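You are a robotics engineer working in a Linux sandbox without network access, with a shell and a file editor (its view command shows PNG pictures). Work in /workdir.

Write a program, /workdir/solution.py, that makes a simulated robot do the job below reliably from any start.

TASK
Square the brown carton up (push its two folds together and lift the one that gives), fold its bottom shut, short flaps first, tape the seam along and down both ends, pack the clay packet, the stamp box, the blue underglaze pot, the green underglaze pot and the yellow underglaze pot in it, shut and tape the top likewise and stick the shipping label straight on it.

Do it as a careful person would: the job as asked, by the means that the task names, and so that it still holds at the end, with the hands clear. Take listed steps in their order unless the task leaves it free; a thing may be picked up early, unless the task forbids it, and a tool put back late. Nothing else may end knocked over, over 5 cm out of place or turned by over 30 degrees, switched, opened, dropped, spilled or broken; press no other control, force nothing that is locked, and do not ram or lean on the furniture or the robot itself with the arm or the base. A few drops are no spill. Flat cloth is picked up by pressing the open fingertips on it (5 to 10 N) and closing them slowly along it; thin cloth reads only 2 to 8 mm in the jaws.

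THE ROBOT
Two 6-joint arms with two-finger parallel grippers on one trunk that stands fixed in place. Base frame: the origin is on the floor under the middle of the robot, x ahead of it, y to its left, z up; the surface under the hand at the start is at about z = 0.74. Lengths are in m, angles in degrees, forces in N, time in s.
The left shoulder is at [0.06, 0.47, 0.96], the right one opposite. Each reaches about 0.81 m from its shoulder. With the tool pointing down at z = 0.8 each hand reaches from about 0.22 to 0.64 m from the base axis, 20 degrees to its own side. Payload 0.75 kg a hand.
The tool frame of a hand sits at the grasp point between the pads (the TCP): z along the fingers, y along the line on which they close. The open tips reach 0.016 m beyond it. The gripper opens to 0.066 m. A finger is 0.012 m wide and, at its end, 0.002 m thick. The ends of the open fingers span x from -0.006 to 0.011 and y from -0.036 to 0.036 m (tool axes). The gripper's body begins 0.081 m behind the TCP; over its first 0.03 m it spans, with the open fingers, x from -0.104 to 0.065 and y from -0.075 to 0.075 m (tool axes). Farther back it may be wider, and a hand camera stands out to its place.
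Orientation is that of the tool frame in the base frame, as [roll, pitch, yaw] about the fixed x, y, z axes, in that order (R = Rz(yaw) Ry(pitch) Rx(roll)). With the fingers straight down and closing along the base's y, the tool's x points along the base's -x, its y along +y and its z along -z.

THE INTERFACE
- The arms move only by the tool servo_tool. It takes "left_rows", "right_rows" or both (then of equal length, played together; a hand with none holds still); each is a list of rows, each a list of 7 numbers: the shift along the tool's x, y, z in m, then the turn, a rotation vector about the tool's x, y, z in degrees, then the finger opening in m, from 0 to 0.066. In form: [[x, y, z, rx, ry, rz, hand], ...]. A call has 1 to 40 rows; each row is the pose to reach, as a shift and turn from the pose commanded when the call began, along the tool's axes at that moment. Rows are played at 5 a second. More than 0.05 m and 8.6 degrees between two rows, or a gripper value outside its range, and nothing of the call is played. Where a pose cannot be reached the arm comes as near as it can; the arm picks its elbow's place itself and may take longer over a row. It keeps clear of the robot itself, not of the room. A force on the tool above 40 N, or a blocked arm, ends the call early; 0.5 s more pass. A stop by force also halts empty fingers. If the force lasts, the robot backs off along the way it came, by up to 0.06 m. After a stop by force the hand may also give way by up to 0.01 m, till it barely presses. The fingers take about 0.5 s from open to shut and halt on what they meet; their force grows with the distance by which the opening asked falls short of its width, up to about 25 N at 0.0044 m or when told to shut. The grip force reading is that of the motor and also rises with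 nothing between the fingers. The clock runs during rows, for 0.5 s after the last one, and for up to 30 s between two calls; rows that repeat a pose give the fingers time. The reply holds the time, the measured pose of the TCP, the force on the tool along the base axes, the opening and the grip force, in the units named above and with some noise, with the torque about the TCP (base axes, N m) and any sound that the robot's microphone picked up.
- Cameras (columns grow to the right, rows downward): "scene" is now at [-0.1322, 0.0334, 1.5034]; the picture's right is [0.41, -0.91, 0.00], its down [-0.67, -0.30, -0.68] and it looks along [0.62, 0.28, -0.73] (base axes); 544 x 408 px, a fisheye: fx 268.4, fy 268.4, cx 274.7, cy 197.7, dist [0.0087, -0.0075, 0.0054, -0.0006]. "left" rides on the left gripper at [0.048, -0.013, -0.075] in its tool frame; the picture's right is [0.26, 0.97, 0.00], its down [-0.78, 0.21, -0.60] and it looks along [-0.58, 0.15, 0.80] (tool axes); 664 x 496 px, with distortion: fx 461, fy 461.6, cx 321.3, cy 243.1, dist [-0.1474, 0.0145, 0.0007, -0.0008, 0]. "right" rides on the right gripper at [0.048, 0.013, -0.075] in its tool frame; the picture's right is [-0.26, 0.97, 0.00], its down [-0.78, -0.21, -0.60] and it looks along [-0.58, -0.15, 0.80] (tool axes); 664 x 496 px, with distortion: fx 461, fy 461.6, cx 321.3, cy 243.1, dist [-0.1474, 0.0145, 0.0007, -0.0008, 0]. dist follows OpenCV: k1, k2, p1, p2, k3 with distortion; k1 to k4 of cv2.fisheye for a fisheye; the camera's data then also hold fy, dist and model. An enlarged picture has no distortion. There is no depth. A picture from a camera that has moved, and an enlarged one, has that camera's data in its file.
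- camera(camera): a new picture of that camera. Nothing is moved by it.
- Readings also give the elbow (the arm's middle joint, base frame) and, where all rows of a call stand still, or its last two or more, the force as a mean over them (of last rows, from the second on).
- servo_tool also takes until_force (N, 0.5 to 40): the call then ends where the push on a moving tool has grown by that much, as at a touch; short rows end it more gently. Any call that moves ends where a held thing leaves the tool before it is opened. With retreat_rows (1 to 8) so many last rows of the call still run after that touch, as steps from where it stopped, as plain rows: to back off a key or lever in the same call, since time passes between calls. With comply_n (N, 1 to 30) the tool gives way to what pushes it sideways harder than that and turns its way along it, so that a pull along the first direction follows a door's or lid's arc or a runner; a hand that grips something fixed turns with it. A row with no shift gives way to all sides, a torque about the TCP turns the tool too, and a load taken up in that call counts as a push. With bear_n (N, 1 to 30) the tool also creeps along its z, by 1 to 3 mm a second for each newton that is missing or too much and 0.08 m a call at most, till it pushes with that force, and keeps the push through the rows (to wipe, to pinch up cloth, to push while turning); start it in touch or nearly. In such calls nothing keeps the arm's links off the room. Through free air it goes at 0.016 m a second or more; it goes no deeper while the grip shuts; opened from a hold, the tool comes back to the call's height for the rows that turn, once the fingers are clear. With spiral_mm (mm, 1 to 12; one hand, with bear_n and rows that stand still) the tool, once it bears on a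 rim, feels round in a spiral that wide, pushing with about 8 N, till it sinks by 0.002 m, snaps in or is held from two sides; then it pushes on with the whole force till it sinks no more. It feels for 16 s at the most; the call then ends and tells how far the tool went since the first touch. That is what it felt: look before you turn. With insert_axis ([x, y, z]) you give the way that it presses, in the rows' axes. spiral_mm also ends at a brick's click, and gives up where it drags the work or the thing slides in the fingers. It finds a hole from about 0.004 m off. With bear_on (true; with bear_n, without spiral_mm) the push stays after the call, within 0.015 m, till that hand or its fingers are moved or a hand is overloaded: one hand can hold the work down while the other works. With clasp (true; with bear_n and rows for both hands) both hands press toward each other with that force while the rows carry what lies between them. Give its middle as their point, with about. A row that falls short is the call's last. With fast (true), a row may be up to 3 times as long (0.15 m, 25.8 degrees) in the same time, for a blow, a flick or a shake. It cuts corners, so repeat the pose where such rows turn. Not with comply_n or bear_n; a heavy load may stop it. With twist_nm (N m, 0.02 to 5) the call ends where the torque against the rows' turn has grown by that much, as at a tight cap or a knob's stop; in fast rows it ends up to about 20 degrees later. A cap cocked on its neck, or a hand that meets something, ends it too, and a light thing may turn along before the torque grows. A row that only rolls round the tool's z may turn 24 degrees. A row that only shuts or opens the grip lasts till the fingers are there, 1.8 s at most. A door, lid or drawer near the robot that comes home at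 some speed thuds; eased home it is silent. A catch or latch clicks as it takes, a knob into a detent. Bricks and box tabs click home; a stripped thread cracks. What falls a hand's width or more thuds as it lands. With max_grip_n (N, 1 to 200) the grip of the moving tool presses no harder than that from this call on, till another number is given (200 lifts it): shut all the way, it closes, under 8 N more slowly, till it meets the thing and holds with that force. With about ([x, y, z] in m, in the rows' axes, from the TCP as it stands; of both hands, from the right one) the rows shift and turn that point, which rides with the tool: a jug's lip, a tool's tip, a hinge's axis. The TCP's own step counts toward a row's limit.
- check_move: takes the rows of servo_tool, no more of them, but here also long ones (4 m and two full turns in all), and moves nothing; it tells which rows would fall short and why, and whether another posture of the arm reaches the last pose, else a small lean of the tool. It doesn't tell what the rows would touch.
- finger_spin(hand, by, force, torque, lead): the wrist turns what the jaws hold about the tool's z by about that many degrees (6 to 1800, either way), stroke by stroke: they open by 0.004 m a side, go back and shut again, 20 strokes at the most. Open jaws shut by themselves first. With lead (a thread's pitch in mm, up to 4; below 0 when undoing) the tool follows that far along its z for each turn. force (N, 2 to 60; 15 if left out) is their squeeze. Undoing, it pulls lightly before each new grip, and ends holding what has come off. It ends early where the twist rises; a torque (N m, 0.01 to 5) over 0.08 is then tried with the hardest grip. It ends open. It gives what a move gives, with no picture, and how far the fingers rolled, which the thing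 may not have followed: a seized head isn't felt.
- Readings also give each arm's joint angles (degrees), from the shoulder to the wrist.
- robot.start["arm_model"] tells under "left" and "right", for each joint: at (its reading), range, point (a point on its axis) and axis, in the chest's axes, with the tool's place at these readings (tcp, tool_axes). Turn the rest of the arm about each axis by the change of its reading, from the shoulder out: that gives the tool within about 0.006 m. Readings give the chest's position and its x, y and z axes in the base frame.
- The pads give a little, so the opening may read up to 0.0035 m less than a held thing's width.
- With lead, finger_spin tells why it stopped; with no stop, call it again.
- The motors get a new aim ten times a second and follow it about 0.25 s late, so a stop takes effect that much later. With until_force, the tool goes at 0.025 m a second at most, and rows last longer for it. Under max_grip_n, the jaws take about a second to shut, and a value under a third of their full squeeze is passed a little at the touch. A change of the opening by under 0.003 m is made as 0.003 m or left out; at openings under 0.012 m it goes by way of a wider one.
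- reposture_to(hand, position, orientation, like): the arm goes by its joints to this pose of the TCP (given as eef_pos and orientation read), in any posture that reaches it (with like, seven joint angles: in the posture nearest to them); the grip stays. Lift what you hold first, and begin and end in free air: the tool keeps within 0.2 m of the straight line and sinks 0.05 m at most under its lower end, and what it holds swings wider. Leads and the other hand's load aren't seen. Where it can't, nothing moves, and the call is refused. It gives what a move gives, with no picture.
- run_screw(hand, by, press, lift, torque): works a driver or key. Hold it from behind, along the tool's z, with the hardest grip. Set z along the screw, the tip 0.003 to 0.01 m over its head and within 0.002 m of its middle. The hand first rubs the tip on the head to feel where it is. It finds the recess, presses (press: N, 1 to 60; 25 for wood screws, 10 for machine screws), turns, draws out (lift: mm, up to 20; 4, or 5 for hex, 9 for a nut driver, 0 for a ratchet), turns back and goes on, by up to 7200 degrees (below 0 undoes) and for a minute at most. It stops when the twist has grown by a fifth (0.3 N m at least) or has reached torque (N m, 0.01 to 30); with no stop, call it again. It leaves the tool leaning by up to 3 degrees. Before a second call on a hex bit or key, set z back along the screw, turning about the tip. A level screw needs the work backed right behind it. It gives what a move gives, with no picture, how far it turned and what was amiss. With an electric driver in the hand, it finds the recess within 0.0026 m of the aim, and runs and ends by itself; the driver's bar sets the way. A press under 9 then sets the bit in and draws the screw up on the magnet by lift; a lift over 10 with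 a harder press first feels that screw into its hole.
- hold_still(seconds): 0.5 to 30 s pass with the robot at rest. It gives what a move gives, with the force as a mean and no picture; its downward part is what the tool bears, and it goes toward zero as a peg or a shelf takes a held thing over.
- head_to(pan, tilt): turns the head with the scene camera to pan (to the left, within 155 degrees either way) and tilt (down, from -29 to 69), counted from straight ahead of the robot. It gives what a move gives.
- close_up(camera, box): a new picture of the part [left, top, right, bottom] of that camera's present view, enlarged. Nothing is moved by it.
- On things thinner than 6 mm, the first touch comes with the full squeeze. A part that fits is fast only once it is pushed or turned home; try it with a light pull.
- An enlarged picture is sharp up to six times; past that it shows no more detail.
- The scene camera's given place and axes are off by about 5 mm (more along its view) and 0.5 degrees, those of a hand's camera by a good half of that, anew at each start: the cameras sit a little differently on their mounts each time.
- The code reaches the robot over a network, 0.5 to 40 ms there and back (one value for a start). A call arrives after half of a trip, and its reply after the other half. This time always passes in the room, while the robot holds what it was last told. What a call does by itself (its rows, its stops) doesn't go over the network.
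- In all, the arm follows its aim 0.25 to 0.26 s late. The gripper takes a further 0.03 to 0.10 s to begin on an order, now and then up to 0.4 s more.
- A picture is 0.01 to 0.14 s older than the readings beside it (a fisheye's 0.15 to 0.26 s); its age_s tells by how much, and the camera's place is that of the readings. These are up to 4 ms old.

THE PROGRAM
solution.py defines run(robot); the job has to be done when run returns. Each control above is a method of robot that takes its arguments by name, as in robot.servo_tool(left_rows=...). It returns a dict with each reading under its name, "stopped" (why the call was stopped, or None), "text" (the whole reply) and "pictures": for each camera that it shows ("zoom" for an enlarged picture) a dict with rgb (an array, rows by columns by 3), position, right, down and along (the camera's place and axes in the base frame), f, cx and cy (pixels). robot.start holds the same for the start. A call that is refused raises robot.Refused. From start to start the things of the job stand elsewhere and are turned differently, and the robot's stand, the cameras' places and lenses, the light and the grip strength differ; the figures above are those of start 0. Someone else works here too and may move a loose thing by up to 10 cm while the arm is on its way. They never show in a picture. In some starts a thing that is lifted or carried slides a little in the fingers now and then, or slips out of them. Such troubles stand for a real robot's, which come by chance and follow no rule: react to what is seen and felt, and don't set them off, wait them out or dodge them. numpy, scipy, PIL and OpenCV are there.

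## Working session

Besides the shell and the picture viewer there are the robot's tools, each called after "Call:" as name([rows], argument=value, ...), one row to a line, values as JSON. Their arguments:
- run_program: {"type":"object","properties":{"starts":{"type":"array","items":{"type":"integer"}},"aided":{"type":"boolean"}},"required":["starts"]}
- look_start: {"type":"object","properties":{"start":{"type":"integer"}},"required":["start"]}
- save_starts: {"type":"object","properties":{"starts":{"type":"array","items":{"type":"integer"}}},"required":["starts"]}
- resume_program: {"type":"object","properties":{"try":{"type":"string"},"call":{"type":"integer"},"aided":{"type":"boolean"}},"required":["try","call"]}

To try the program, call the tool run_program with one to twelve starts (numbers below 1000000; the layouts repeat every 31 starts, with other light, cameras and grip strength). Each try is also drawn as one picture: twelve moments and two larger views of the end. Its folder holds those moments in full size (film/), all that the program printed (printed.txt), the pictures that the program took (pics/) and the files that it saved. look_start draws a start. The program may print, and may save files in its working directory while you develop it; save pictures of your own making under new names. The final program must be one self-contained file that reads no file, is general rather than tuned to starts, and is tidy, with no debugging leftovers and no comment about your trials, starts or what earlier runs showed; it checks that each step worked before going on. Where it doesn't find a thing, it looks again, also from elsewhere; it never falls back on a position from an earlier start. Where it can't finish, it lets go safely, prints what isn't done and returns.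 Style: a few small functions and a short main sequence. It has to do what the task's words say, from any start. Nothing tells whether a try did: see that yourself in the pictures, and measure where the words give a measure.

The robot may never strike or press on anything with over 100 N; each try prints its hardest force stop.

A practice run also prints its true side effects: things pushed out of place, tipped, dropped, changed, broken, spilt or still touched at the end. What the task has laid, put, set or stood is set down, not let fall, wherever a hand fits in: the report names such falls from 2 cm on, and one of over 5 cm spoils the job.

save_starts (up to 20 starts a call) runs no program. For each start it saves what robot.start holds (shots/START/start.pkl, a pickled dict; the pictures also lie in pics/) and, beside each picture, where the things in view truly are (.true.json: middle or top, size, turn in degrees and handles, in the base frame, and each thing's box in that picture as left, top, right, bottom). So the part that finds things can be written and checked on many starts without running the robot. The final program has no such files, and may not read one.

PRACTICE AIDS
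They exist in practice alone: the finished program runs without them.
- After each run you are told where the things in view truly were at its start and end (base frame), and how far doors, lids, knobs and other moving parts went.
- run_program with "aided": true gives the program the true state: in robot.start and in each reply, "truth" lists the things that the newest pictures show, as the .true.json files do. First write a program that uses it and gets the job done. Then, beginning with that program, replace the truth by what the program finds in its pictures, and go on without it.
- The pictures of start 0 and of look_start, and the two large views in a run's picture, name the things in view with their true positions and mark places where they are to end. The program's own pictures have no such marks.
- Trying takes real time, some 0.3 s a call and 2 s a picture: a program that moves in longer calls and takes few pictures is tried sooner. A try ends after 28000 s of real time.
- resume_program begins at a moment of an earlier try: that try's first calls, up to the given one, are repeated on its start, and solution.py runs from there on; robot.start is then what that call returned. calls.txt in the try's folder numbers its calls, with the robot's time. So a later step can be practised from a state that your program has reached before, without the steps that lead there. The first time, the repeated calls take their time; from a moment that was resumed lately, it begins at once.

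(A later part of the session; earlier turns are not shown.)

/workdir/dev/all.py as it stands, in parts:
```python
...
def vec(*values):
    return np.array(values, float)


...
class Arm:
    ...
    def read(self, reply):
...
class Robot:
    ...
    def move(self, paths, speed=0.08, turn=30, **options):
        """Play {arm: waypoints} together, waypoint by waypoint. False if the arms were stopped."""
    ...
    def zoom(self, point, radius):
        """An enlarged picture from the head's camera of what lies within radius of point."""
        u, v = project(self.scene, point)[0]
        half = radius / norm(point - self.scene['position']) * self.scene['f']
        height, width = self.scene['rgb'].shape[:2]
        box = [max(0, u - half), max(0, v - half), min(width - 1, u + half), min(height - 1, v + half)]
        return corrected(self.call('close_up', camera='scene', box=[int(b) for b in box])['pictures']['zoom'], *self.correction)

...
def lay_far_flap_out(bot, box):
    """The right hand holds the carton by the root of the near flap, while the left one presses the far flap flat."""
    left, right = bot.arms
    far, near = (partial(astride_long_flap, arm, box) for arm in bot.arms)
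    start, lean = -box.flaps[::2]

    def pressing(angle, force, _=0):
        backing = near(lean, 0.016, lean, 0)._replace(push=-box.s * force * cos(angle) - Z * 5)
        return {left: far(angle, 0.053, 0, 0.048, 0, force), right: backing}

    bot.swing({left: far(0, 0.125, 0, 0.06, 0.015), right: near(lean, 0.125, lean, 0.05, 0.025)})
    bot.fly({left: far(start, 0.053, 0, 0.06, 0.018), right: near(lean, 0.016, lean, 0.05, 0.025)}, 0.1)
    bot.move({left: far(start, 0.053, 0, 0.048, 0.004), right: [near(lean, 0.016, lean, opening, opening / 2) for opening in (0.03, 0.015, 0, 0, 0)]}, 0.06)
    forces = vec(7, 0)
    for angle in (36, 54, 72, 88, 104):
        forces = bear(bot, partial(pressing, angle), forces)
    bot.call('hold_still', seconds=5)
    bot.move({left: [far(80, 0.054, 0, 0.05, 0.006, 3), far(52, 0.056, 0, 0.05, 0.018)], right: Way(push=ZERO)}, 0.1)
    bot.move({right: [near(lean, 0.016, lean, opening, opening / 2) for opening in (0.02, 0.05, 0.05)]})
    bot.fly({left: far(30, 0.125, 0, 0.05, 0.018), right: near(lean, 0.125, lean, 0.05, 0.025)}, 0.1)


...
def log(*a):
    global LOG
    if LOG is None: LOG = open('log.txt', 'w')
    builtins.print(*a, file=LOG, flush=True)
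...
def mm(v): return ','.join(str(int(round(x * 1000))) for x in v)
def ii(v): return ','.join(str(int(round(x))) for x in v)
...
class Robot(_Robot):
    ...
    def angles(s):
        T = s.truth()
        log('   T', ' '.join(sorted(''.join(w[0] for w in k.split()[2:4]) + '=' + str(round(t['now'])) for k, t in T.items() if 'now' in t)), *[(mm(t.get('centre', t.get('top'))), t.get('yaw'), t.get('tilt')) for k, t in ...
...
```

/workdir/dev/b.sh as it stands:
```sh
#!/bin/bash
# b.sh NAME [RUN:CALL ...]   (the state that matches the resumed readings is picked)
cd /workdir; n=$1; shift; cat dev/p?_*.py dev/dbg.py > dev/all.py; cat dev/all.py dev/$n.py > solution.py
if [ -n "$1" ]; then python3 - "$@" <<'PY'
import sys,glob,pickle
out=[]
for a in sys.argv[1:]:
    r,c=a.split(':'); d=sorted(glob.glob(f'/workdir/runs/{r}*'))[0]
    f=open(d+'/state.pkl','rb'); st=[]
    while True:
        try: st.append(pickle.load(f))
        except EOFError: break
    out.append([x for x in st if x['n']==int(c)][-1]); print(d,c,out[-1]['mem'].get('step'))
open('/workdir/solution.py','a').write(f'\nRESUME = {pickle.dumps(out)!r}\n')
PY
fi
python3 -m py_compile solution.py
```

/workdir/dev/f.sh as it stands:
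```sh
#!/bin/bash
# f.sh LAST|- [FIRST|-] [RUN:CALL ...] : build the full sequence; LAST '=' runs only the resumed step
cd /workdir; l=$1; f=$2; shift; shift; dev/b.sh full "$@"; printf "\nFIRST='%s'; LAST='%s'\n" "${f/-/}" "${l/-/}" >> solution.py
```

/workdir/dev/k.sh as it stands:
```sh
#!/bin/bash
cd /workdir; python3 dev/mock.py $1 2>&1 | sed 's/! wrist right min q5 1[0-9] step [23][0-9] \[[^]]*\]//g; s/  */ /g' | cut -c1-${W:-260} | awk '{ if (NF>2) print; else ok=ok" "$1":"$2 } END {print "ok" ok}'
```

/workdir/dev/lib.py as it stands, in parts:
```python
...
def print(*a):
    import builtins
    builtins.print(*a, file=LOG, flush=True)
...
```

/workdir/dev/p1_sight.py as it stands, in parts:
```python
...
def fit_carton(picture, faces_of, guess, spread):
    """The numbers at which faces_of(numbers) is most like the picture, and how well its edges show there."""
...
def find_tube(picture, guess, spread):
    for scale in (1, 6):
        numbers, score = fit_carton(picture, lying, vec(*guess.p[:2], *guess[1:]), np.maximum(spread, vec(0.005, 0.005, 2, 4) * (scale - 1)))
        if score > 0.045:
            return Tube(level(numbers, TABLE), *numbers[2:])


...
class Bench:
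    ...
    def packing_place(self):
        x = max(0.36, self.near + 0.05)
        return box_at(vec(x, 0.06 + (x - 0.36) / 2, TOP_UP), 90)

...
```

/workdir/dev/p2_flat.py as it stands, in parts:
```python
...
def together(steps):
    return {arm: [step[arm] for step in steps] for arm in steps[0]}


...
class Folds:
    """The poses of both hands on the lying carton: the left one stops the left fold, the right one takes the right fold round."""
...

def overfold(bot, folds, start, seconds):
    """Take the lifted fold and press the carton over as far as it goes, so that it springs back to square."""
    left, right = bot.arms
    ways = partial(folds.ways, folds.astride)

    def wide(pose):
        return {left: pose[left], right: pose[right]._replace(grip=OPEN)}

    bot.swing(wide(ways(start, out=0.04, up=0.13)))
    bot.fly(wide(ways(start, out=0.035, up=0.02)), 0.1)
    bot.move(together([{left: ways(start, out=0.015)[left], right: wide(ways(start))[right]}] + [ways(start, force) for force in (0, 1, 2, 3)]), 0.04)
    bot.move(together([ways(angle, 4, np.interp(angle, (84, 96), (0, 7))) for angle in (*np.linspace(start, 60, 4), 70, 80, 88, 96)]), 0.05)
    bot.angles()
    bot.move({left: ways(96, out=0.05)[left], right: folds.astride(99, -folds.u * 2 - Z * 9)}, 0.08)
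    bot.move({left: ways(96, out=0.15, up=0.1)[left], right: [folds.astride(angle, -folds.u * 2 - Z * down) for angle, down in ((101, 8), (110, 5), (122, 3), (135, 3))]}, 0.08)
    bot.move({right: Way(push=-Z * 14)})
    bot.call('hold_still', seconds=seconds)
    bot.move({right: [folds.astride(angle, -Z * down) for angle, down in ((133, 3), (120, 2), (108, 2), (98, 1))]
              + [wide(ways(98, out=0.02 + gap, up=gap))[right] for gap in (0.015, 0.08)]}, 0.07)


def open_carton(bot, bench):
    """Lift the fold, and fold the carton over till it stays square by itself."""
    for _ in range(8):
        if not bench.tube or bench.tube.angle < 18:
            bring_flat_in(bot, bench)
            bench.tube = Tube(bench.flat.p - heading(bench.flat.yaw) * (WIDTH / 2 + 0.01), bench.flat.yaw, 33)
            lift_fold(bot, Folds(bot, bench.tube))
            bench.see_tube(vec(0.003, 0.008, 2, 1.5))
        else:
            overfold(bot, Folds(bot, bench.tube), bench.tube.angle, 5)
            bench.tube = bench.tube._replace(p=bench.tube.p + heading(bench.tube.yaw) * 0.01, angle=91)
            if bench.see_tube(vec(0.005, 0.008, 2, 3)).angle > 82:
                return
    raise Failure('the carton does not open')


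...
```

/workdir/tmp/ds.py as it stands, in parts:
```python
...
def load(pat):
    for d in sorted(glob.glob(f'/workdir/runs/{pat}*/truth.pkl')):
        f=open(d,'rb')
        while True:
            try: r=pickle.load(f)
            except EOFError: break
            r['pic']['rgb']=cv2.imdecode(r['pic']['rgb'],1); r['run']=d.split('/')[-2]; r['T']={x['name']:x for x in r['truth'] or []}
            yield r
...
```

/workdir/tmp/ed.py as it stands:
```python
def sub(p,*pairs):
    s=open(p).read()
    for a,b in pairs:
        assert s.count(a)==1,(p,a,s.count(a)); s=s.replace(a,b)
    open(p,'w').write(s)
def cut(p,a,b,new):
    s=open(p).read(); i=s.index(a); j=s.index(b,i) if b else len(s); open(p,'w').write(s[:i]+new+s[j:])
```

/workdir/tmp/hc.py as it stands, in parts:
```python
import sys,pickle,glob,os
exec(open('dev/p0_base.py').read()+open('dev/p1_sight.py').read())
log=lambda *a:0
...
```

```bash
cd /workdir && cat dev/p4_tape.py dev/p5_items.py dev/p6_label.py
```

```text
# ---------------------------------------------------------------- the tape gun

NOSE, GUN_MIDDLE = vec(0.195, 0, -0.029), vec(0.058, 0.01, 0)
PIVOT = 36
# By how much the roller gives way for each newton, as the handle twists in the jaws.
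GIVE = 0.0023
ROLLER_RADIUS = 0.012
GUN_GRIP = Way(vec(0, 0, -0.002), frame(sloped(X, 90 - PIVOT), x=X))


def with_gun(point, place, axes, grip=0, push=None, held=GUN_GRIP):
    """The waypoint that brings that point of the gun to place."""
    return Way(place + axes @ (held.p - point), axes @ held.R, grip, push)


def on_its_nose(grip_point, yaw, tilt, grip=0, push=None):
    """The gun tipped up from where it lies. Up to PIVOT it turns between the fingers of the upright hand."""
    way = with_gun(NOSE, grip_point + rot(Z, yaw) @ NOSE, rot(Z, yaw) @ rot(Y, tilt), grip, push)
    return way._replace(R=rot(Z, yaw) @ rot(Y, max(tilt, PIVOT)) @ GUN_GRIP.R)


def tipping_place(arm, gun):
    """Where, drawn back and turned as little as can be, the wrist can tip the gun up."""
    for change, back in sorted(product(range(-20, 21), np.arange(0, 0.17, 0.02)), key=lambda pair: abs(pair[0]) + 150 * pair[1]):
        place = Place(gun.p - heading(gun.yaw) * back, gun.yaw + change)
        ways = [on_its_nose(gun.p, place.yaw, 0), on_its_nose(*place[:2], 0), on_its_nose(*place[:2], PIVOT), raised(place)]
        joints = [arm.solve(*way[:2]) for way in ways]
        if all(q is not None and q[2] > 32 and q[4] > 0 and abs(q[5]) < 170 and abs(q[5] - joints[0][5]) < 90 for q in joints):
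            return place
    raise Failure('the tape gun is out of reach')


def raised(place):
    way = on_its_nose(*place[:2], 50)
    return way._replace(p=way.p + Z * 0.08 - heading(place.yaw) * 0.03, push=ZERO)


def gun_aloft(box):
    return with_gun(GUN_GRIP.p, vec(0.4, -0.4, 1.14), rot(Z, azimuth(box.t) + 90) @ rot(Y, 55))


def try_gun(bot, gun, place):
    """Take the handle lightly, tip the gun up on its nose, grip it hard and lift it."""
    right, way = bot.right, on_its_nose(gun.p, place.yaw, 0, 0.056)
    bot.swing({right: right.touch(way.p + Z * 0.12, way.R, 0.056)})
    bot.fly({right: way._replace(p=way.p + Z * 0.055)})
    if not (bot.move({right: way}, 0.05, until_force=20) and bot.move({right: [Way(grip=0)] * 7}, max_grip_n=12) and 0.018 < right.width < 0.031):
        return False
    bot.move({right: [on_its_nose(*place[:2], tilt, 0, Z * 2.5) for tilt in (1, 12, 24, PIVOT)]}, 0.06)
    bot.move({right: [Way()] * 4}, max_grip_n=200)
    right.hold(4.5, *(GUN_GRIP.R.T @ (point - GUN_GRIP.p) for point in (GUN_MIDDLE, ROLLER)))
    with suppress(Dropped):
        bot.fly({right: raised(place)}, 0.1)
    return right.width > 0.015


def take_gun(bot, bench):
    right = bot.right
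    for _ in range(5):
        gun = bench.gun
        place = tipping_place(right, gun)
        log('   gun', mm(gun.p), round(gun.yaw), mm(place.p - gun.p), round(place.yaw - gun.yaw))
        if try_gun(bot, gun, place):
            return bot.swing({right: gun_aloft(bench.box)})
        let_go(bot, right, 0.056, TABLE + 0.16)
        bot.rest(right)
        bench.see_gun()
    raise Failure('the tape gun cannot be picked up')


def stand_gun_on_nose(bot, place):
    """A gun that has swung down between the fingers meets the table early; it is tipped back there and brought again."""
    right = bot.right
    for _ in range(3):
        bot.swing({right: raised(place)})
        if bot.move({right: on_its_nose(*place[:2], PIVOT, 0, -Z * 2)}, 0.06, until_force=18):
            return
        height = right.p[2] - TABLE
        bot.move({right: [Way(right.p - (heading(place.yaw) * sin(a) + Z * (1 - cos(a))) * height * 0.8, right.R, 0, -Z * 3) for a in (15, 30, 45, 55)]}, 0.06)
        bot.move({right: Way(right.goal.p + Z * 0.06, push=ZERO)})


def put_gun_back(bot, bench, home):
    right, place = bot.right, tipping_place(bot.right, home)
    bot.fly({right: gun_aloft(bench.box)})
    stand_gun_on_nose(bot, place)
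    right.hold(0, ZERO, ZERO)
    bot.move({right: [on_its_nose(*place[:2], tilt, 0, -Z * 2) for tilt in (PIVOT, PIVOT, PIVOT, 24, 12, 0, 0)]
              + [on_its_nose(home.p, place.yaw, 0, 0, ZERO)]}, 0.06, max_grip_n=12)
    bot.move({right: [Way(grip=0.05)] * 3}, max_grip_n=200)
    bot.fly({right: right.touch(right.goal.p + Z * 0.12, right.goal.R)})
    bot.rest(right)
    bench.see_gun()
    log('   back', mm(bench.gun.p - home.p), round(bench.gun.yaw - home.yaw))


class Roller:
    """Steers the gun's roller in the carton's axes: along the seam, across it and up."""

    def __init__(self, bot, box):
        self.bot, self.arm, self.top = bot, bot.right, box.top
        self.axes = np.column_stack([box.t, box.s, Z])
        self.held, self.miss, self.aim, self.aside = GUN_GRIP, ZERO, ZERO, 0.0
        self.swivel(-7)

    def way(self, along, up, pitch, ahead=0, down=0):
        """The handle is raised by pitch from the way that the gun rolls. Where the arm's reach needs it, the gun leans or is less pitched."""
        t, s, _ = self.axes.T
        self.aim, push = self.top + self.axes @ (along, self.aside, up), t * ahead - Z * down
        for ease in np.linspace(0, 1, 60):
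            angle = np.interp(ease, (0.2, 1), (pitch, 80))
            axes = frame(-s, x=-t * cos(angle) - Z * sin(angle)) @ rot(Y, np.interp(pitch, (30, 45, 60, 110), (12, 9, 3, 0)) + min(6, 30 * ease))
            soft = axes @ unit(np.cross(Z, ROLLER))
            way = with_gun(ROLLER, self.aim - self.axes @ self.miss + soft * (soft @ push) * GIVE, axes, 0, push, self.held)
            if norm(way.p - way.R @ Z * HAND - self.arm.shoulder) < 0.592:
                break
        return way

    def go(self, *poses, speed=0.045):
        """What is heard on the way: tape that comes off the roll rips, and snaps where it parts."""
        self.bot.heard = []
        for pose in poses:
            if not self.bot.move({self.arm: [self.way(*pose)]}, speed):
                raise Astray('the tape gun is stuck')
            rep(self.bot, Box(self.top, *self.axes.T[:2]), mm(pose[:2]) + ' ' + ii(pose[2:]))
        return self.bot.heard

    def hangs(self, held):
        self.held, self.arm.lever = held, held.R.T @ (ROLLER - held.p)

    def swivel(self, degrees):
        """Take the gun to have turned between the fingers."""
        self.hangs(self.held._replace(R=rot(Y, degrees) @ self.held.R))

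    def gun_axes(self):
        return self.arm.R @ self.held.R.T

    def hangs_well(self):
        """Bring the gun over the far edge, and measure how it hangs from the hand."""
        arm = self.arm
        self.bot.fly({arm: self.way(-0.11, 0.05, 110)}, 0.1)
        axes = self.gun_axes()
        origin = arm.p - axes @ self.held.p
        seen = find_held_gun(self.bot.zoom(origin + axes @ X * 0.11, 0.135), origin, axes, self.held.p)
        if seen:
            origin, axes = seen
            self.hangs(Way(axes.T @ (arm.p - origin), axes.T @ arm.R))
            log(self.bot.n, 'seen', mm((origin + axes @ ROLLER - self.top) @ self.axes), 'held', mm(self.held.p - GUN_GRIP.p), ii(rotvec(GUN_GRIP.R @ self.held.R.T)))
        return bool(seen)

    def seen_off(self, finder, up=0.0):
        """How far the roller is seen to be from its aim; zero where it is hidden."""
        shift = finder(self.bot.zoom(self.aim, 0.13), self.aim + Z * up, self.gun_axes())
        log(self.bot.n, 'seen', shift is not None and mm((self.aim + shift - self.top) @ self.axes), 'miss', mm(self.miss))
        return ZERO if shift is None else shift @ self.axes

    def sunk(self):
        """How much lower than expected the roller has found the carton."""
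        arm = self.arm
        return (arm.goal.p - arm.p + (arm.goal.R - arm.R) @ arm.lever)[2]

    def land(self):
        """Hop over the far edge and bear on the top; farther in, if the roller goes down beside the carton."""
        sounds = []
        for along in (-0.094, -0.086, -0.078):
            sounds += self.go((-0.12, 0.036, 116), (along, 0.028, 108))
            ahead, across, _ = self.seen_off(roller_shift, -0.009)
            self.swivel(-0.9 * np.degrees(across / ROLLER[0]))
            sounds += self.go(*[(along + np.clip(-ahead - 0.008, 0, 0.014), *pose) for pose in ((0.026, 107), (ROLLER_RADIUS, 103, 1, 9))])
            log('   sunk', round(self.sunk(), 4))
            if self.sunk() < 0.009:
                return sounds
            self.miss = self.miss + Z * 0.3 * self.sunk()
        raise Astray('the roller misses the top')

    def follow(self, along, pitch, share=0.0):
        """Roll on along the top. The height felt, the way off the seam and that share of the lag are made up for."""
        sounds = self.go((along, ROLLER_RADIUS, pitch, 1, 9))
        off = self.seen_off(roller_shift) + Z * self.sunk()
        if off[2] > 0.015 or off[0] < -0.035:
            raise Astray('the roller has caught')
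        self.miss = self.miss + off * (share, 0, 0.7)
        self.swivel(-0.7 * np.degrees(off[1] / ROLLER[0]))
        return sounds


def roll_up_far_end(roller):
    roller.bot.fly({roller.arm: roller.way(-0.11, 0.05, 110)}, 0.05)
    roller.go((-0.155, 0.04, 115), (-0.15, -0.042, 134), speed=0.1)
    roller.go((-0.126, -0.042, 134), (-0.125, -0.032, 134, 9))
    return roller.go((-0.125, 0.008, 130, 8))


def roll_along_seam(roller, left):
    """The left hand lets go of the flaps once the tape holds them, and then presses the carton to the table."""
    bot, top, (t, s, _) = roller.bot, roller.top, roller.axes.T
    slant, spot = frame(sloped(rot(Z, -54) @ -t, 48), x=-Z), top - t * 0.03 + s * 0.03
    sounds = roller.go((-0.125, 0.014, 124, 1)) + roller.land()
    sounds += roller.follow(-0.075, 99) + roller.follow(-0.05, 93) + roller.follow(-0.015, 84)
    bot.fly({left: [Way(push=ZERO), Way(left.goal.p + Z * 0.03 + t * 0.02), Way(left.goal.p + Z * 0.05 + t * 0.06 + s * 0.12),
                    left.touch(top + s * 0.16 + Z * 0.05, slant, 0)]})
    roller.aside = 0.003
    sounds += roller.follow(0.02, 76, 0.5) + roller.follow(0.055, 68, 0.9)
    sounds += roller.go((0.1, ROLLER_RADIUS, 61, 1, 8), (0.104, 0.014, 60, 0, 1), (0.11, 0.024, 50), (0.112, 0.022, 30))
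    roller.miss = roller.miss + np.clip(roller.seen_off(hub_shift), (-0.03, 0, 0), (0.005, 0, 0))
    roller.aside = 0.009
    bot.fly({left: left.touch(spot + Z * 0.04, slant)})
    bot.move({left: [left.touch(spot + Z * 0.003, slant, 0, -Z * 7), Way(push=t * 2.5 - Z * 11)]}, 0.04)
    return sounds


def roll_down_near_end(roller):
    """What is heard till the roller has run down the wall. The blade then parts the tape."""
    sounds = roller.go((0.109, 0.02, 29), (0.109, ROLLER_RADIUS, 28, 0, 4), (0.124, ROLLER_RADIUS, 26, 0, 4),
                       (0.132, -0.012, 24), (0.127, -0.014, 23), (0.126, -0.018, 23, -6), (0.126, -0.05, 23, -6))
    roller.go((0.126, -0.047, 45, -6), (0.126, -0.047, 60, -4))
    roller.go((0.17, -0.04, 60), (0.17, 0.07, 75), speed=0.1)
    return sounds


def roll_tape(roller):
    """One strip from end to end. True if it was heard to come off the roll from the start, and in one piece."""
    bot, (left, right) = roller.bot, roller.bot.arms
    try:
        start = roll_up_far_end(roller)
        if 'rip' not in start:
            raise Astray('the tape has not taken hold')
        whole = 'snap' not in start + roll_along_seam(roller, left) + roll_down_near_end(roller)
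    except Astray as astray:
        log('   again', astray)
        drawn = right.p - roller.gun_axes() @ X * 0.04
        bot.move({right: [Way(right.p, right.R, 0, ZERO), Way(drawn), right.touch(drawn + Z * 0.08, right.R)]}, 0.06)
        whole = False
    drawn = left.goal.p - left.goal.R @ Z * 0.025
    bot.fly({left: [Way(push=ZERO), Way(drawn), Way(grip=0.05), Way(drawn + Z * 0.07 + Y * 0.12)]}, 0.1)
    log('   strip', whole)
    return whole


def tape(bot, bench):
    """One stroke of the gun over the flaps that the left hand holds shut. True if it went well."""
    box = bench.box._replace(top=bench.box.top + Z * BOARD)
    if norm(bench.gun.p - bench.see_gun().p) > 0.025:
        bench.gun_home = bench.gun
    for _ in range(3):
        take_gun(bot, bench)
        try:
            roller = Roller(bot, box)
            if roller.hangs_well():
                return roll_tape(roller)
        finally:
            if bot.right.width > 0.015:
                put_gun_back(bot, bench, bench.gun_home)
    raise Failure('the tape gun does not stay in the hand')


def seal(bot, bench):
    """Shut the long flaps and tape them, till a whole strip holds them."""
    for _ in range(4):
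        slide_to(bot, bench, bench.station(bench.box.top[2]))
        shut_long_flaps(bot, bench)
        whole, box = tape(bot, bench), bench.see_box(90, 90)
        if whole and min(box.flaps[::2]) > 78 and tape_shows(bot.zoom(box.top, 0.16), box):
            return
    raise Failure('the tape does not hold')


# ---------------------------------------------------------------- the goods

CARRY_HEIGHT, PARKED = TABLE + 0.14, 0.345

# The way of each just over the carton's floor (along the seam, across it); it pushes the one before to the end wall.
# The flat goods lie at the ends, so that the short flaps have room to fold in.
PACKING = {'stamp box': [(-0.042, 0.016)], 'clay packet': [(0.028, 0.016), (-0.028, 0.016), (0.05, 0.016)],
           'yellow pot': [(-0.018, 0.016), (0.034, 0.016), (0.025, 0.049)],
           'blue pot': [(-0.024, 0.008), (-0.036, 0.016), (-0.026, 0.045)], 'green pot': [(0, 0)]}

# Points on the outside of the open hand (tool axes): the fingers, the rail and the two cameras.
HAND_POINTS = np.array([(x, y * side, z) for side in (1, -1) for x, y, z in (
    (0, 0.036, 0.016), (0, 0.046, -0.012), (0, 0.056, -0.04), (0.02, 0.075, -0.07), (-0.02, 0.075, -0.07), (0.065, 0.025, -0.063), (-0.104, 0.025, -0.096))])

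# How a hand takes one of the goods: its closing line turned from the good's width, its lean about that line, and its roll.
Grasp = namedtuple('Grasp', 'arm twist lean roll')


def grasp_way(grasp, good, grip=None):
    toward = azimuth(good.p - grasp.arm.shoulder)
    closing = heading(toward + 90 + wrap(good.yaw + grasp.twist - toward - 90, 180))
    R = rot(closing, grasp.lean) @ rot(np.cross(Z, closing), grasp.roll) @ frame(-Z, closing)
    return Way(level(good.p, TABLE + good.kind.grasp), R, grip)


def within_reach(arm, way):
    return arm.reaches(way) and arm.reaches(way._replace(p=level(way.p, CARRY_HEIGHT)))


def choose_grasp(bench, name, arms):
    """The most upright grasp that is within reach and keeps clear of the neighbours."""
    good, blocks, pot = bench.goods[name], bench.blocks(name), is_round(bench.goods[name].kind)

    def awkwardness(g):
        return abs(g.lean) + 3 * abs(g.roll) + (0 if pot else 1.5 * abs(g.twist)) + 35 * arms.index(g.arm)

    options = product(arms, range(-90, 90, 15) if pot else range(-16, 17, 8), range(-40, 41, 5), [0] if pot else range(-16, 17, 4))
    best, lowest = None, np.inf
    for grasp in sorted(map(Grasp._make, options), key=awkwardness):
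        if awkwardness(grasp) > lowest:
            break
        way = grasp_way(grasp, good)
        if within_reach(grasp.arm, way):
            cost = awkwardness(grasp) + 3000 * max(0, 0.012 - clearance(way.p + HAND_POINTS @ way.R.T, blocks)) + 2 * abs(way.R[0, 1])
            if cost < lowest:
                best, lowest = grasp, cost
    if best is None:
        raise Failure(f'the {name} is out of reach')
    return best


def travel(bot, arm, way, height):
    """Up to that height, and on it to over way."""
    if arm.goal.p[2] < height - 0.005:
        bot.fly({arm: arm.touch(level(arm.goal.p, height) + arm.goal.R @ Z * TIP, arm.goal.R)})
    bot.swing({arm: way._replace(p=level(way.p, height))})


def holds(arm, kind):
    return -0.008 < arm.width - kind.width < 0.005


def look_closely(bot, arm, way, name, good, height):
    travel(bot, arm, way, height)
    bot.fly({arm: Way(way.p - way.R @ vec(-0.012, 0, 0.04) + Z * abs(way.R[2, 0]) * 0.03)})
    seen = fit_good(bot.picture(arm), GOODS[name], [good], 0.02, good.kind)
    log('   seen', name, seen and (mm(seen.p - good.p), round(seen.yaw - good.yaw), round(seen.score, 2), seen.kind.height))
    return seen


def lift(bot, arm, way, kind, height):
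    """Close the jaws at way. True if they come up with a thing of that kind."""
    bot.fly({arm: way._replace(p=way.p - way.R @ Z * 0.04)}, 0.1)
    if not bot.move({arm: way}, 0.06) or norm(arm.p - way.p) > 0.009:
        log('   off', arm)
        return False
    bot.move({arm: [Way(grip=0)] * 6}, max_grip_n=18)
    log('   grip', arm.width)
    if not holds(arm, kind):
        return False
    arm.hold(kind.weight, ZERO, ZERO)
    drawn = way.p - way.R @ Z * 0.04
    return bot.move({arm: [Way(drawn), Way(level(drawn, height))]}, 0.12) and holds(arm, kind)


def let_go(bot, arm, opening, height):
    arm.hold(0, ZERO, ZERO)
    bot.move({arm: [Way(grip=opening)] * 3}, max_grip_n=200)
    bot.fly({arm: arm.touch(level(arm.goal.p, height) + arm.goal.R @ Z * TIP, arm.goal.R, None, ZERO)}, 0.12)


def pick(bot, bench, name, arms, height):
    for _ in range(6):
        good, grasp = bench.goods[name], choose_grasp(bench, name, arms)
        arm, way = grasp.arm, grasp_way(grasp, good, OPEN)
        seen = look_closely(bot, arm, way, name, good, height)
        if seen and seen.kind is not good.kind:
            bench.goods[name] = seen
        elif seen and lift(bot, arm, Way(level(seen.p, way.p[2]), rot(Z, seen.yaw - good.yaw) @ way.R), good.kind, height):
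            return grasp
        else:
            let_go(bot, arm, OPEN, height)
            bot.rest(arm)
            bench.see_good(name)
    raise Failure(f'the {name} cannot be picked up')


def set_down(bot, arm, kind, point, height):
    for _ in range(3):
        if bot.move({arm: Way(point - Z * 0.002)}, 0.04, until_force=14) or arm.p[2] < point[2] + 0.013:
            break
    log('   down', arm)
    let_go(bot, arm, kind.width + 0.008, height)


def look_for_dropped(bot, bench, name):
    for arm in bot.arms:
        if arm.weight:
            bench.goods[name] = bench.goods[name]._replace(p=level(arm.p, TABLE))
            let_go(bot, arm, OPEN, max(arm.p[2], TOP_UP + 0.12))
            bot.rest(arm)
    bench.see_good(name)


def parking_spots(bench):
    """Along the near edge, to the left of where the carton will be handled."""
    for y in (0.54, 0.45, 0.36, 0.63):
        near = max(0.275, bench.near + (0.035 if y < bench.left + 0.04 else -0.08))
        yield from (vec(x, y, TABLE) for x in np.arange(near, bench.near + 0.25, 0.01))


def handover_spots(bench):
    """Beside the flat carton, the nearest to the left arm first."""
    spots = [vec(x, y, TABLE) for x in np.arange(bench.near + 0.05, 0.56, 0.02) for y in np.arange(-0.14, 0.16, 0.02)]
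    flat = Block(bench.flat.p, bench.flat.yaw, 0.38, 0.26, 0.01)
    return sorted((p for p in spots if clearance(p, [flat]) > 0.05), key=lambda p: norm(p - bench.bot.left.shoulder))


def choose_spot(bench, name, grasp, held):
    """A free spot, and the waypoint that stands the good on it."""
    arm, kind, blocks = grasp.arm, bench.goods[name].kind, bench.blocks(name)
    room = np.array([(x * 0.053, y * (kind.length / 2 + 0.015), 0.01) for x, y in product(np.linspace(-1, 1, 7), repeat=2)])
    upright = rot(held[:, 1] * (1, 1, 0), grasp.lean) @ frame(-Z, held[:, 1])
    parking = product((90, -90, 0, 180), parking_spots(bench)) if arm.sign > 0 else []
    nearer = ((azimuth(held[:, 1]) + turn, spot) for spot in handover_spots(bench) for turn in (0, 20, -20, 40, -40))
    for yaw, spot in chain(parking, nearer):
        way = Way(level(spot, TABLE + kind.grasp), rot(Z, yaw - azimuth(held[:, 1])) @ upright)
        if within_reach(arm, way) and clearance(spot + room @ rot(Z, -yaw), blocks) > 0:
            return Good(spot, yaw, 1, kind), way
    raise Failure(f'there is no room for the {name}')


def shift(bot, bench, name):
    """Carry one of the goods to a parking spot, or with the right hand to where the left one reaches it."""
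    grasp = pick(bot, bench, name, bot.arms, CARRY_HEIGHT)
    arm = grasp.arm
    good, way = choose_spot(bench, name, grasp, arm.goal.R)
    travel(bot, arm, way, CARRY_HEIGHT)
    bot.fly({arm: Way(way.p + Z * 0.02)}, 0.1)
    set_down(bot, arm, good.kind, way.p, CARRY_HEIGHT)
    bench.goods[name] = good
    if good.p[1] < PARKED:
        bot.rest(arm)
        bench.see_good(name)


def clear_the_table(bot, bench):
    """Stand the goods aside, the nearest to the left arm first."""
    for _ in range(12):
        waiting = [name for name, good in bench.goods.items() if good.p[1] < PARKED]
        if not waiting:
            return
        name = min(waiting, key=lambda name: norm(bench.goods[name].p - bot.left.shoulder))
        try:
            shift(bot, bench, name)
        except Dropped:
            look_for_dropped(bot, bench, name)
    raise Failure('the goods cannot be stood aside')


def pack(bot, bench, name, box):
    left, height = bot.left, box.top[2] + 0.12
    bench.see_good(name)
    pick(bot, bench, name, [left], height)
    kind = bench.goods[name].kind
    path = [level(box.top + box.t * t + box.s * s, TABLE + 0.01 + kind.grasp) for t, s in PACKING[name]]
    travel(bot, left, Way(path[0], frame(-Z, x=-box.s)), height)
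    bot.fly({left: Way(path[0] + Z * 0.07)}, 0.12)
    bot.move({left: [Way(point + Z * 0.02) for point in path]}, 0.05)
    log('   in', left)
    set_down(bot, left, kind, path[-1], height)
    del bench.goods[name]


def pack_all(bot, bench):
    """The left hand packs, while the right one holds the carton by a flap."""
    for name in [name for name in PACKING for _ in range(3)]:
        try:
            if name in bench.goods:
                pack(bot, bench, name, bench.see_box(LAID_OUT, -50, free=()))
        except Dropped:
            if clearance(level(bot.left.p, TABLE), [Block(bench.box.top, azimuth(bench.box.t), LENGTH, WIDTH, HEIGHT)]) < -0.01:
                let_go(bot, bot.left, bench.goods.pop(name).kind.width, TOP_UP + 0.12)
            else:
                look_for_dropped(bot, bench, name)
    if bench.goods:
        raise Failure('the goods keep slipping')
    let_go_of_short_flaps(bot, [bot.right], bench.box, 50)


# ---------------------------------------------------------------- the label

# In the label's axes, whose x points away from the hand: where it is pinched, and its corner as it hangs from the fingertips.
PINCH, HELD_CORNER = vec(-0.043, 0, 0), vec(-0.012, -0.038, 0.007)
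# How far beside the seam its middle belongs.
LABEL_OFFSET = 0.028
# The sag of its corner makes the hanging label look turned by up to so many degrees.
SAG_TWIST = 12
# The joint angles near which the left hand lies level.
LEVEL_POSTURE = vec(30, 40, 100, -30, -35, -50)


def at_label(point, yaw, grip=None):
    """The left fingertips at point, on the near end of a label that points along yaw."""
    return at_tip(point, rot(Z, yaw) @ rot(Y, 31) @ frame(heading(-42), x=heading(48)), grip)


def take_label(bot, label):
    left, point, back = bot.left, level(label.p, LABEL_LEVEL) + rot(Z, label.yaw) @ PINCH, -heading(label.yaw - 42)
    bot.swing({left: at_label(point + back * 0.04 + Z * 0.13, label.yaw, 0.03)}, near=LEVEL_POSTURE)
    bot.fly({left: at_label(point + back * 0.04 + Z * 0.008, label.yaw)}, 0.1)
    bot.move({left: [at_label(point + Z * 0.002, label.yaw)] + [Way(grip=grip) for grip in (0.02, 0.012, 0, 0, 0, 0)]}, 0.04)
    bot.zoom(point, .1); lab(bot)
    bot.move({left: [at_label(point + Z * up - heading(label.yaw) * back, label.yaw) for up, back in ((0.04, 0.01), (0.15, 0.03))]}, 0.05)
    lab(bot)


def aim_label(bot, middle, yaw):
    """Hold the label over middle. The place and the yaw to aim at, so that it really is there; None if the hand is empty."""
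    aim = Place(middle, yaw)
    for _ in range(2):
        hover = rot(Z, yaw) @ vec(-0.01, 0, 0.1)
        bot.swing({bot.left: at_label(aim.p + hover, aim.yaw)}, 0.1, LEVEL_POSTURE)
        bot.call('hold_still', seconds=1)
        corner = middle + hover + rot(Z, yaw) @ HELD_CORNER
        seen = find_held_label(bot.zoom(corner, 0.1), corner, yaw)
        lab(bot); log('   label', seen and (mm((seen.p - corner) @ rot(Z, yaw)), round(seen.yaw - yaw, 1), round(seen.score, 2)))
        if not seen:
            return None
        across, twist = heading(yaw + 90), seen.yaw - yaw
        aim = Place(aim.p - across * (across @ (seen.p - corner)), aim.yaw - twist * (abs(twist) > SAG_TWIST))
    return aim


def lay_label(bot, box, middle, aim):
    """Let the free end touch first, draw the held end back and down, and leave the label under the right hand's fingers."""
    left, right = bot.arms

    def held(along, up, grip=None):
        return at_label(aim.p + box.t * along + Z * up, aim.yaw, grip)

    def dab(along, up=0.0):
        return right.touch(middle + box.t * along + Z * up, frame(sloped(box.t, 70), y=box.s), 0.042, -Z * 7 * (up == 0))

    bot.move({left: [held(0.012, 0.065), held(0.028, 0.045), held(0.04, 0.022), held(0.046, 0.008)]}, 0.03)
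    bot.zoom(middle, .13); lab(bot)
    bot.swing({right: dab(-0.02, 0.08)})
    bot.fly({right: dab(-0.02, 0.02)})
    bot.move({right: [dab(-0.02, 0.001), dab(-0.02)]}, 0.04)
    bot.move({left: [held(0.046, 0.012, 0.014)] * 3})
    bot.move({left: held(0.08, 0.014)}, 0.03)
    bot.fly({left: held(0.11, 0.12)})
    bot.zoom(middle, .13); lab(bot)
    last = -0.02
    for along in (0.002, 0.024, 0.046, -0.044):
        bot.move({right: [dab(last, 0.001), dab(last, 0.018), dab(along, 0.018), dab(along, 0.001), dab(along), dab(along)]}, 0.05)
        last = along
    bot.move({right: [dab(last, 0.001), dab(last, 0.06)]})


def stick_label(bot, bench):
    """Lay the label lengthwise on the far half of the top, as the instruction sheet shows it."""
    for _ in range(4):
        box = bench.see_box(90, 90)
        middle, yaw = box.top + Z * BOARD + box.s * LABEL_OFFSET, azimuth(-box.t)
        take_label(bot, bench.see_label())
        aim = aim_label(bot, middle, yaw)
        if aim:
            lay_label(bot, box, middle, aim)
            return check_label(bot, bench.see_box(90, 90))
    raise Failure('the label cannot be picked up')


def check_label(bot, box):
    guess = Place(box.top + box.s * LABEL_OFFSET, azimuth(-box.t))
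    shape = outline(oblong(0.114, 0.076, box.top[2] + BOARD), 10)
    label = bot.find('label on the carton', lambda picture: best_fit(paper(picture), shape, 'white', [guess], 0.04, 25, 0.55), box.top, 0.16)
    lab(bot); log('   stuck', mm((label.p - box.top) @ np.column_stack([box.t, box.s])), round(label.yaw - guess.yaw, 1), round(label.score, 2))
    if abs(label.yaw - guess.yaw) > 10:
        raise Failure('the label is not straight')
```

```bash
cd /workdir && exec 2>&1; python3 - <<'E'
exec(open('tmp/ed.py').read())
sub('dev/p2_flat.py',
('''def overfold(bot, folds, start, seconds):
    """Take the lifted fold and press the carton over as far as it goes, so that it springs back to square."""
    left, right = bot.arms
    ways = partial(folds.ways, folds.astride)
''','''def push_past_square(bot, folds, tube):
    """The right hand goes on till the carton is seen to lean over; only then may the left one leave it."""
    for _ in range(4):
        if not bot.move(folds.ways(folds.astride, 96, 4, 7), 0.05):
            return False
        seen = find_tube(bot.zoom(tube.p + folds.u * 0.02, 0.26), tube._replace(angle=94), vec(0.005, 0.008, 2, 5))
        log('   over', seen and (mm(seen.p - tube.p), ii(seen[1:]))); bot.angles()
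        if not seen or seen.angle > 91:
            return True
        folds.foot = folds.foot - folds.u * 0.0026 * min(97 - seen.angle, 12)
    return False


def overfold(bot, tube):
    """Take the lifted fold and press the carton over as far as it goes, so that it springs back to square."""
    (left, right), folds, start = bot.arms, Folds(bot, tube), tube.angle
    ways = partial(folds.ways, folds.astride)
'''),
('''    bot.move(together([ways(angle, 4, np.interp(angle, (84, 96), (0, 7))) for angle in (*np.linspace(start, 60, 4), 70, 80, 88, 96)]), 0.05)
    bot.angles()
''','''    if not (bot.move(together([ways(angle, 4, 2 * (angle > 84)) for angle in (*np.linspace(start, 60, 4), 70, 80, 88)]), 0.05)
            and push_past_square(bot, folds, tube)):
        return bot.move(together([wide(ways(75, out=0.01 + gap, up=gap)) for gap in (0, 0.015, 0.08)]), 0.05)
'''),
("seconds=seconds)\n    bot.move({right: [folds.astride","seconds=5)\n    bot.move({right: [folds.astride"),
("overfold(bot, Folds(bot, bench.tube), bench.tube.angle, 5)","overfold(bot, bench.tube)"))
sub('dev/p1_sight.py',
("x = max(0.36, self.near + 0.05)","x = max(0.36, self.near + 0.08)"),
("for scale in (1, 6):\n        numbers, score = fit_carton(picture, lying, vec(*guess.p[:2], *guess[1:]), np.maximum(spread, vec(0.005, 0.005, 2, 4) * (scale - 1)))",
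 "for least in (spread, vec(0.025, 0.025, 10, 20), vec(0.04, 0.08, 10, 25)):\n        numbers, score = fit_carton(picture, lying, vec(*guess.p[:2], *guess[1:]), np.maximum(spread, least))"))
E
dev/f.sh stand - 112_start2:89; python3 - <<'E'
import json,glob
for i in range(31):
    f=glob.glob(f'/workdir/shots/{i}/pics/*scene*.true.json')[0]
    T=json.load(open(f)); T=T if isinstance(T,list) else T.get('things',T)
    d={t['name']:t for t in T}
    l=d.get('shipping label'); c=d.get('brown carton')
    print(i,[round(x,2) for x in l['centre'][:2]],l['yaw'],end=' | ')
E
```

```text
/workdir/runs/112_start2 89 open
0 [0.69, 0.2] -115.0 | 1 [0.56, 0.17] -121.0 | 2 [0.62, 0.2] -93.0 | 3 [0.63, 0.1] -88.0 | 4 [0.64, 0.14] -90.0 | 5 [0.57, 0.17] -92.0 | 6 [0.59, 0.1] -87.0 | 7 [0.59, 0.27] -68.0 | 8 [0.58, 0.09] -90.0 | 9 [0.62, 0.1] -82.0 | 10 [0.55, 0.13] -116.0 | 11 [0.54, 0.19] -85.0 | 12 [0.58, 0.0] -91.0 | 13 [0.68, 0.18] -105.0 | 14 [0.6, 0.17] -124.0 | 15 [0.62, 0.13] -123.0 | 16 [0.58, 0.04] -90.0 | 17 [0.59, 0.14] -84.0 | 18 [0.63, 0.09] -90.0 | 19 [0.62, 0.11] -66.0 | 20 [0.55, 0.1] -92.0 | 21 [0.55, 0.03] -86.0 | 22 [0.61, 0.18] -79.0 | 23 [0.62, 0.06] -92.0 | 24 [0.58, 0.15] -84.0 | 25 [0.66, 0.11] -93.0 | 26 [0.59, 0.22] -104.0 | 27 [0.64, 0.14] -90.0 | 28 [0.61, 0.08] -104.0 | 29 [0.65, 0.25] -80.0 | 30 [0.64, 0.19] -90.0 | 
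```

Call:
resume_program(try="112_start2", call=89, aided=true)

```text
start 2: the program ran to its end; ended at 219 s after 22 calls; force stops 0; side effects: none; picture: runs/121_start2/film.png
truly, at the start (base frame, m): brown carton middle [0.48, -0.156, 0.742], turned -82.0 degrees; clay packet middle [0.501, 0.221, 0.759], turned 177.0 degrees; brown carton inside top [0.431, -0.163, 0.818], turned -82.0 degrees; stamp box middle [0.509, 0.056, 0.756], turned -89.0 degrees; blue underglaze pot middle [0.349, 0.126, 0.763], turned -142.0 degrees; green underglaze pot middle [0.418, 0.014, 0.763], turned -58.0 degrees; yellow underglaze pot middle [0.426, 0.182, 0.763], turned 85.0 degrees; shipping label middle [0.616, 0.2, 0.815], turned -93.0 degrees; brown carton left bottom flap middle [0.387, -0.134, 0.748], turned to 0.0 degrees (shut 90.0, open 0.0); brown carton front bottom flap middle [0.388, -0.169, 0.742], turned to 0.0 degrees (shut 90.0, open 0.0); brown carton back bottom flap middle [0.408, -0.317, 0.751], turned to 0.0 degrees (shut 90.0, open 0.0); brown carton left wall middle [0.476, -0.121, 0.748], turned to 2.0 degrees (shut 90.0, open 0.0); brown carton back wall middle [0.501, -0.304, 0.751], turned to 178.0 degrees (shut 90.0, open 0.0); brown carton left top flap middle [0.565, -0.109, 0.748], turned to 0.0 degrees (shut 90.0, open 0.0); brown carton front top flap middle [0.573, -0.143, 0.742], turned to 0.0 degrees (shut 90.0, open 0.0); brown carton back top flap middle [0.594, -0.292, 0.751], turned to 0.0 degrees (shut 90.0, open 0.0)
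truly, at the end (base frame, m): brown carton middle [0.319, -0.036, 0.871], turned -83.0 degrees; clay packet middle [0.281, 0.451, 0.759], turned -93.0 degrees; brown carton inside top [0.395, -0.027, 0.921], turned -83.0 degrees; stamp box middle [0.375, 0.369, 0.756], turned -92.0 degrees; blue underglaze pot middle [0.278, 0.54, 0.763], turned -141.0 degrees; green underglaze pot middle [0.358, 0.453, 0.763], turned -56.0 degrees; yellow underglaze pot middle [0.338, 0.54, 0.763], turned 86.0 degrees; shipping label middle [0.616, 0.2, 0.815], turned -93.0 degrees; brown carton back bottom flap middle [0.465, -0.027, 0.965], turned to 11.1 degrees (shut 90.0, open 0.0); brown carton front bottom flap middle [0.319, -0.036, 0.965], turned to 0.2 degrees (shut 90.0, open 0.0); brown carton left bottom flap middle [0.383, 0.08, 0.961], turned to 0.0 degrees (shut 90.0, open 0.0); brown carton right bottom flap middle [0.409, -0.142, 0.961], turned to -0.0 degrees (shut 90.0, open 0.0); brown carton back wall middle [0.473, -0.026, 0.871], turned to 93.2 degrees (shut 90.0, open 0.0); brown carton left wall middle [0.383, 0.08, 0.871], turned to 86.8 degrees (shut 90.0, open 0.0); brown carton right wall middle [0.409, -0.142, 0.871], turned to 86.8 degrees (shut 90.0, open 0.0); brown carton back top flap middle [0.472, -0.026, 0.778], turned to 0.9 degrees (shut 90.0, open 0.0)
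truly, parts that move: brown carton left bottom flap turns from 90 (shut) to 0 (open) degrees: 0 at the start, 0 to 0 on the way, 0 at the end; brown carton front bottom flap turns from 90 (shut) to 0 (open) degrees: 0 at the start, 0 to 0.2 on the way, 0.2 at the end; brown carton back bottom flap turns from 90 (shut) to 0 (open) degrees: 0 at the start, -13.2 to 28.9 on the way, 11.1 at the end; brown carton left wall turns from 90 (shut) to 0 (open) degrees: 2 at the start, 2 to 135 on the way, 86.8 at the end; brown carton back wall turns from 90 (shut) to 0 (open) degrees: 178 at the start, 45 to 178 on the way, 93.2 at the end; brown carton left top flap turns from 90 (shut) to 0 (open) degrees: 0 at the start, 0 to 0 on the way, 0 at the end; brown carton front top flap turns from 90 (shut) to 0 (open) degrees: 0 at the start, 0 to 0.1 on the way, 0.1 at the end; brown carton back top flap turns from 90 (shut) to 0 (open) degrees: 0 at the start, 0 to 2.1 on the way, 0.9 at the end
```

```bash
cd /workdir && cat runs/121_start2/log.txt | cut -c1-220; cat dev/s.py; cat dev/l.sh
```

```text
## open 89
   ! 92 open_carton>overfold stopped in row 11 (right hand): the held thing left the tool; the commanded pose is now the measured one
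92 L p367,98,756 e0,0,0 r0,0,0 f-1,0,1 w0 q43,36,107,56,24,0 | R p406,-251,828 e0,0,0 r0,0,0 f-1,-4,1 w27 q11,26,117,66,55,-43 |
   over ('9,6,0', '-85,93')
   T bb=0 bw=87 lb=0 lt=0 lw=93 rb=0 rt=0 rw=93 ('388,-22,742', -85.0, 0) ('338,-26,818', -85.0, None)
104 tube 383,-27,740 -84,90 err -1,6 0,-1
## stand 104
   T bb=-10 bt=0 bw=96 fb=0 lb=0 lw=84 rb=0 rw=84 ('218,-41,810', -87.0, 33) ('219,-41,901', -87.0, None)
#!/usr/bin/env python3
# s.py RUN... : one compact line per start
import sys,glob,re
for r in sys.argv[1:]:
  for d in sorted(glob.glob(f'/workdir/runs/{r}*')):
    out=[]; n={}
    for l in open(d+'/log.txt'):
        l=l.strip().replace('np.float64','')
        if l.startswith('##'): out.append('#'+':'.join(l.split()[1:]))
        elif l.startswith('!') and 'heard' not in l:
            m=re.match(r'! (\d+) (\S+) stopped in row (\d+) \((\w)\w+ \w+\): (.{0,26})',l)
            out.append('!'+(f"{m[1]} {'>'.join(m[2].split('>')[-2:])} {m[4]} {m[5]}" if m else l[2:60])+';')
        elif l.startswith('!') and re.search('thud|crack|tear|clat|bang',l): out.append('!'+re.sub(r' \S+ heard:','',l[2:])[:40]+';')
        elif l.startswith('strip'): out.append('['+re.sub(r"[\[\]' ]+",' ',l[6:]).replace('rip','r').strip()+']')
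        elif l.startswith('shows'): out.append('w'+l.split()[2])
        elif l.startswith(('stuck','FAIL','off','again')): out.append(re.sub(r" q[-0-9,]*|[(')]",'',l)[:170]+';')
        elif l.startswith('clasp'): out.append('('+l.split()[1]+')')
        elif re.match(r'\d+ box',l): out.append('b')
        elif re.match(r'\d+ tube',l): out.append('t'+l.split()[3].split(',')[1])
        elif re.match(r'\d+ flat',l): out.append('f')
        elif l.startswith('gun ') and 'score' not in l: out.append('g')
    print(d.split('/')[-1],re.sub(r'(?<=\bb) (?=b\b)|(?<=b) (?=b\b)','',' '.join(out)), open(d+'/printed.txt').read()[-200:].strip())
#!/bin/bash
# l.sh RUN [start ...] : logs from the line matching $F on
r=$1; shift; for d in /workdir/runs/$r*; do s=${d##*start}; if [ $# = 0 ] || [[ " $* " == *" $s "* ]]; then echo "== ${d##*/}"; cat $d/log.txt | sed -n "/${F:-.}/,\$p" | grep -v "${V:-^   seen\|^   grip\|^   down}" | sed 's/ [a-z][bt]=-\?0\b//g; s/(the readings.*//; s/; the commanded pose.*//; s/np.float64//g' | if [ -n "$Q" ]; then cat; else sed 's/ q[-0-9,]*//g'; fi | cut -c1-${W:-200} | head -${N:-200}; tail -5 $d/printed.txt; fi; done
```

```bash
cd /workdir && dev/f.sh - - && dev/k.sh 0,12,21 2>&1 | tail -20; dev/f.sh - -
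```

```text
 b.mem['step']=n; log('##',n,b.n); f(b,B)
 File "/workdir/solution.py", line 1057, in open_carton
 File "/workdir/solution.py", line 1038, in overfold
 and push_past_square(bot, folds, tube)):
 File "/workdir/solution.py", line 1018, in push_past_square
 seen = find_tube(bot.zoom(tube.p + folds.u * 0.02, 0.26), tube._replace(angle=94), vec(0.005, 0.008, 2, 5))
 File "/workdir/solution.py", line 807, in find_tube
 numbers, score = fit_carton(picture, lying, vec(*guess.p[:2], *guess[1:]), np.maximum(spread, least))
 File "/workdir/solution.py", line 730, in fit_carton
 image = features(picture, 'taped card')
 File "/workdir/solution.py", line 455, in features
 mask = cv2.GaussianBlur(coloured(picture, colour).astype(np.float32), (0, 0), 0.8)
 File "/workdir/solution.py", line 417, in coloured
 mask = hue_mask(picture, *COLOURS[colour])
 File "/workdir/solution.py", line 407, in hue_mask
 h, s, v = cv2.split(cv2.cvtColor(smooth(picture), cv2.COLOR_RGB2HSV))
 File "/workdir/solution.py", line 412, in smooth
 return cv2.GaussianBlur(picture['rgb'].astype(np.float32) / 255, (0, 0), 0.8)
TypeError: 'NoneType' object is not subscriptable
ok ~~~~~~~~^^^^^: try::main(b) ~~~~^^^: ~^^^^^: overfold(bot,:bench.tube) ~~~~~~~~^^^^^^^^^^^^^^^^^: ~~~~~~~~~~~~~~~~^^^^^^^^^^^^^^^^^^: ~~~~~~~~~~^^^^^^^^^^^^^^^^^^^^^^^^^^^^^^^^^^^^^^^^^^^^^^^^^^^^^^^^^^^^^^^^^^^^^^^^^^: ~~~~~~~~^^^^^^^^^^^^^^^^^: ~~~~~~^^^^^^^^^: ~~~~~~~^^^^^^^:
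```

```bash
cd /workdir && cat dev/mockx.py | head -60; cat dev/k.sh
```

```text
def slide(bot,flat,goal,spots,f=S.__dict__.setdefault("slide0",S.slide_flat)): f(bot,flat,goal,spots); bot.bench.flat=goal
S.slide_flat=slide
def st(s,*a):
    s.bot.rest(*s.bot.arms); s.k=getattr(s,'k',0)+1; s.tube=s.tube._replace(angle=32 if s.k==1 else 89); return s.tube
S.Bench.see_tube=st; S.Bench.tube=S.Bench.box=None
def sb(s,l,h,free=None): s.bot.rest(*(s.bot.arms if free is None else free)); s.box=s.box._replace(flaps=np.array([l,h]*2)); return s.box
S.Bench.see_box=sb
S.rep=lambda *a:None





S.Roller.see_hanging=S.Roller.see_roller=lambda *a,**k:(0,0)
S.tape_shows=lambda *a:True
def go(s,*a,f=S.__dict__.setdefault('go0',S.Roller.go),**k): f(s,*a,**k); return ['rip']
S.Roller.go=go
S.Robot.st=lambda *a:None
S.far_view=lambda *a:None
def sb(s,l,h,free=None):
    s.bot.rest(*(s.bot.arms if free is None else free)); f,n=np.broadcast_to(l,2); s.box=s.box._replace(flaps=np.array([f,h,n,h])); return s.box
S.Bench.see_box=sb
S.Bench.see_label=lambda s:s.label
S.lab=lambda *a:None
S.Robot.truth=lambda s:{'shipping label':{'centre':s.bench.box.top+s.bench.box.s*.03}} if s.mem.get('step')=='label' else {}
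def tg(bot,*a,f=S.__dict__.setdefault('tg0',S.tape)):
    r=S.Arm.read
    def rd(s,x): r(s,x); s.width=.025
    S.Arm.read=rd
    try: f(bot,*a); return True
    finally: S.Arm.read=r
S.tape=tg
S.Roller.follow=lambda s,a,p,k=0: s.go((a,.012,p,1,9))
S.find_held_label=lambda p,c,y:S.Place(c,y-6)
S.check_label=lambda bot,box:None
#!/bin/bash
cd /workdir; python3 dev/mock.py $1 2>&1 | sed 's/! wrist right min q5 1[0-9] step [23][0-9] \[[^]]*\]//g; s/  */ /g' | cut -c1-${W:-260} | awk '{ if (NF>2) print; else ok=ok" "$1":"$2 } END {print "ok" ok}'
```

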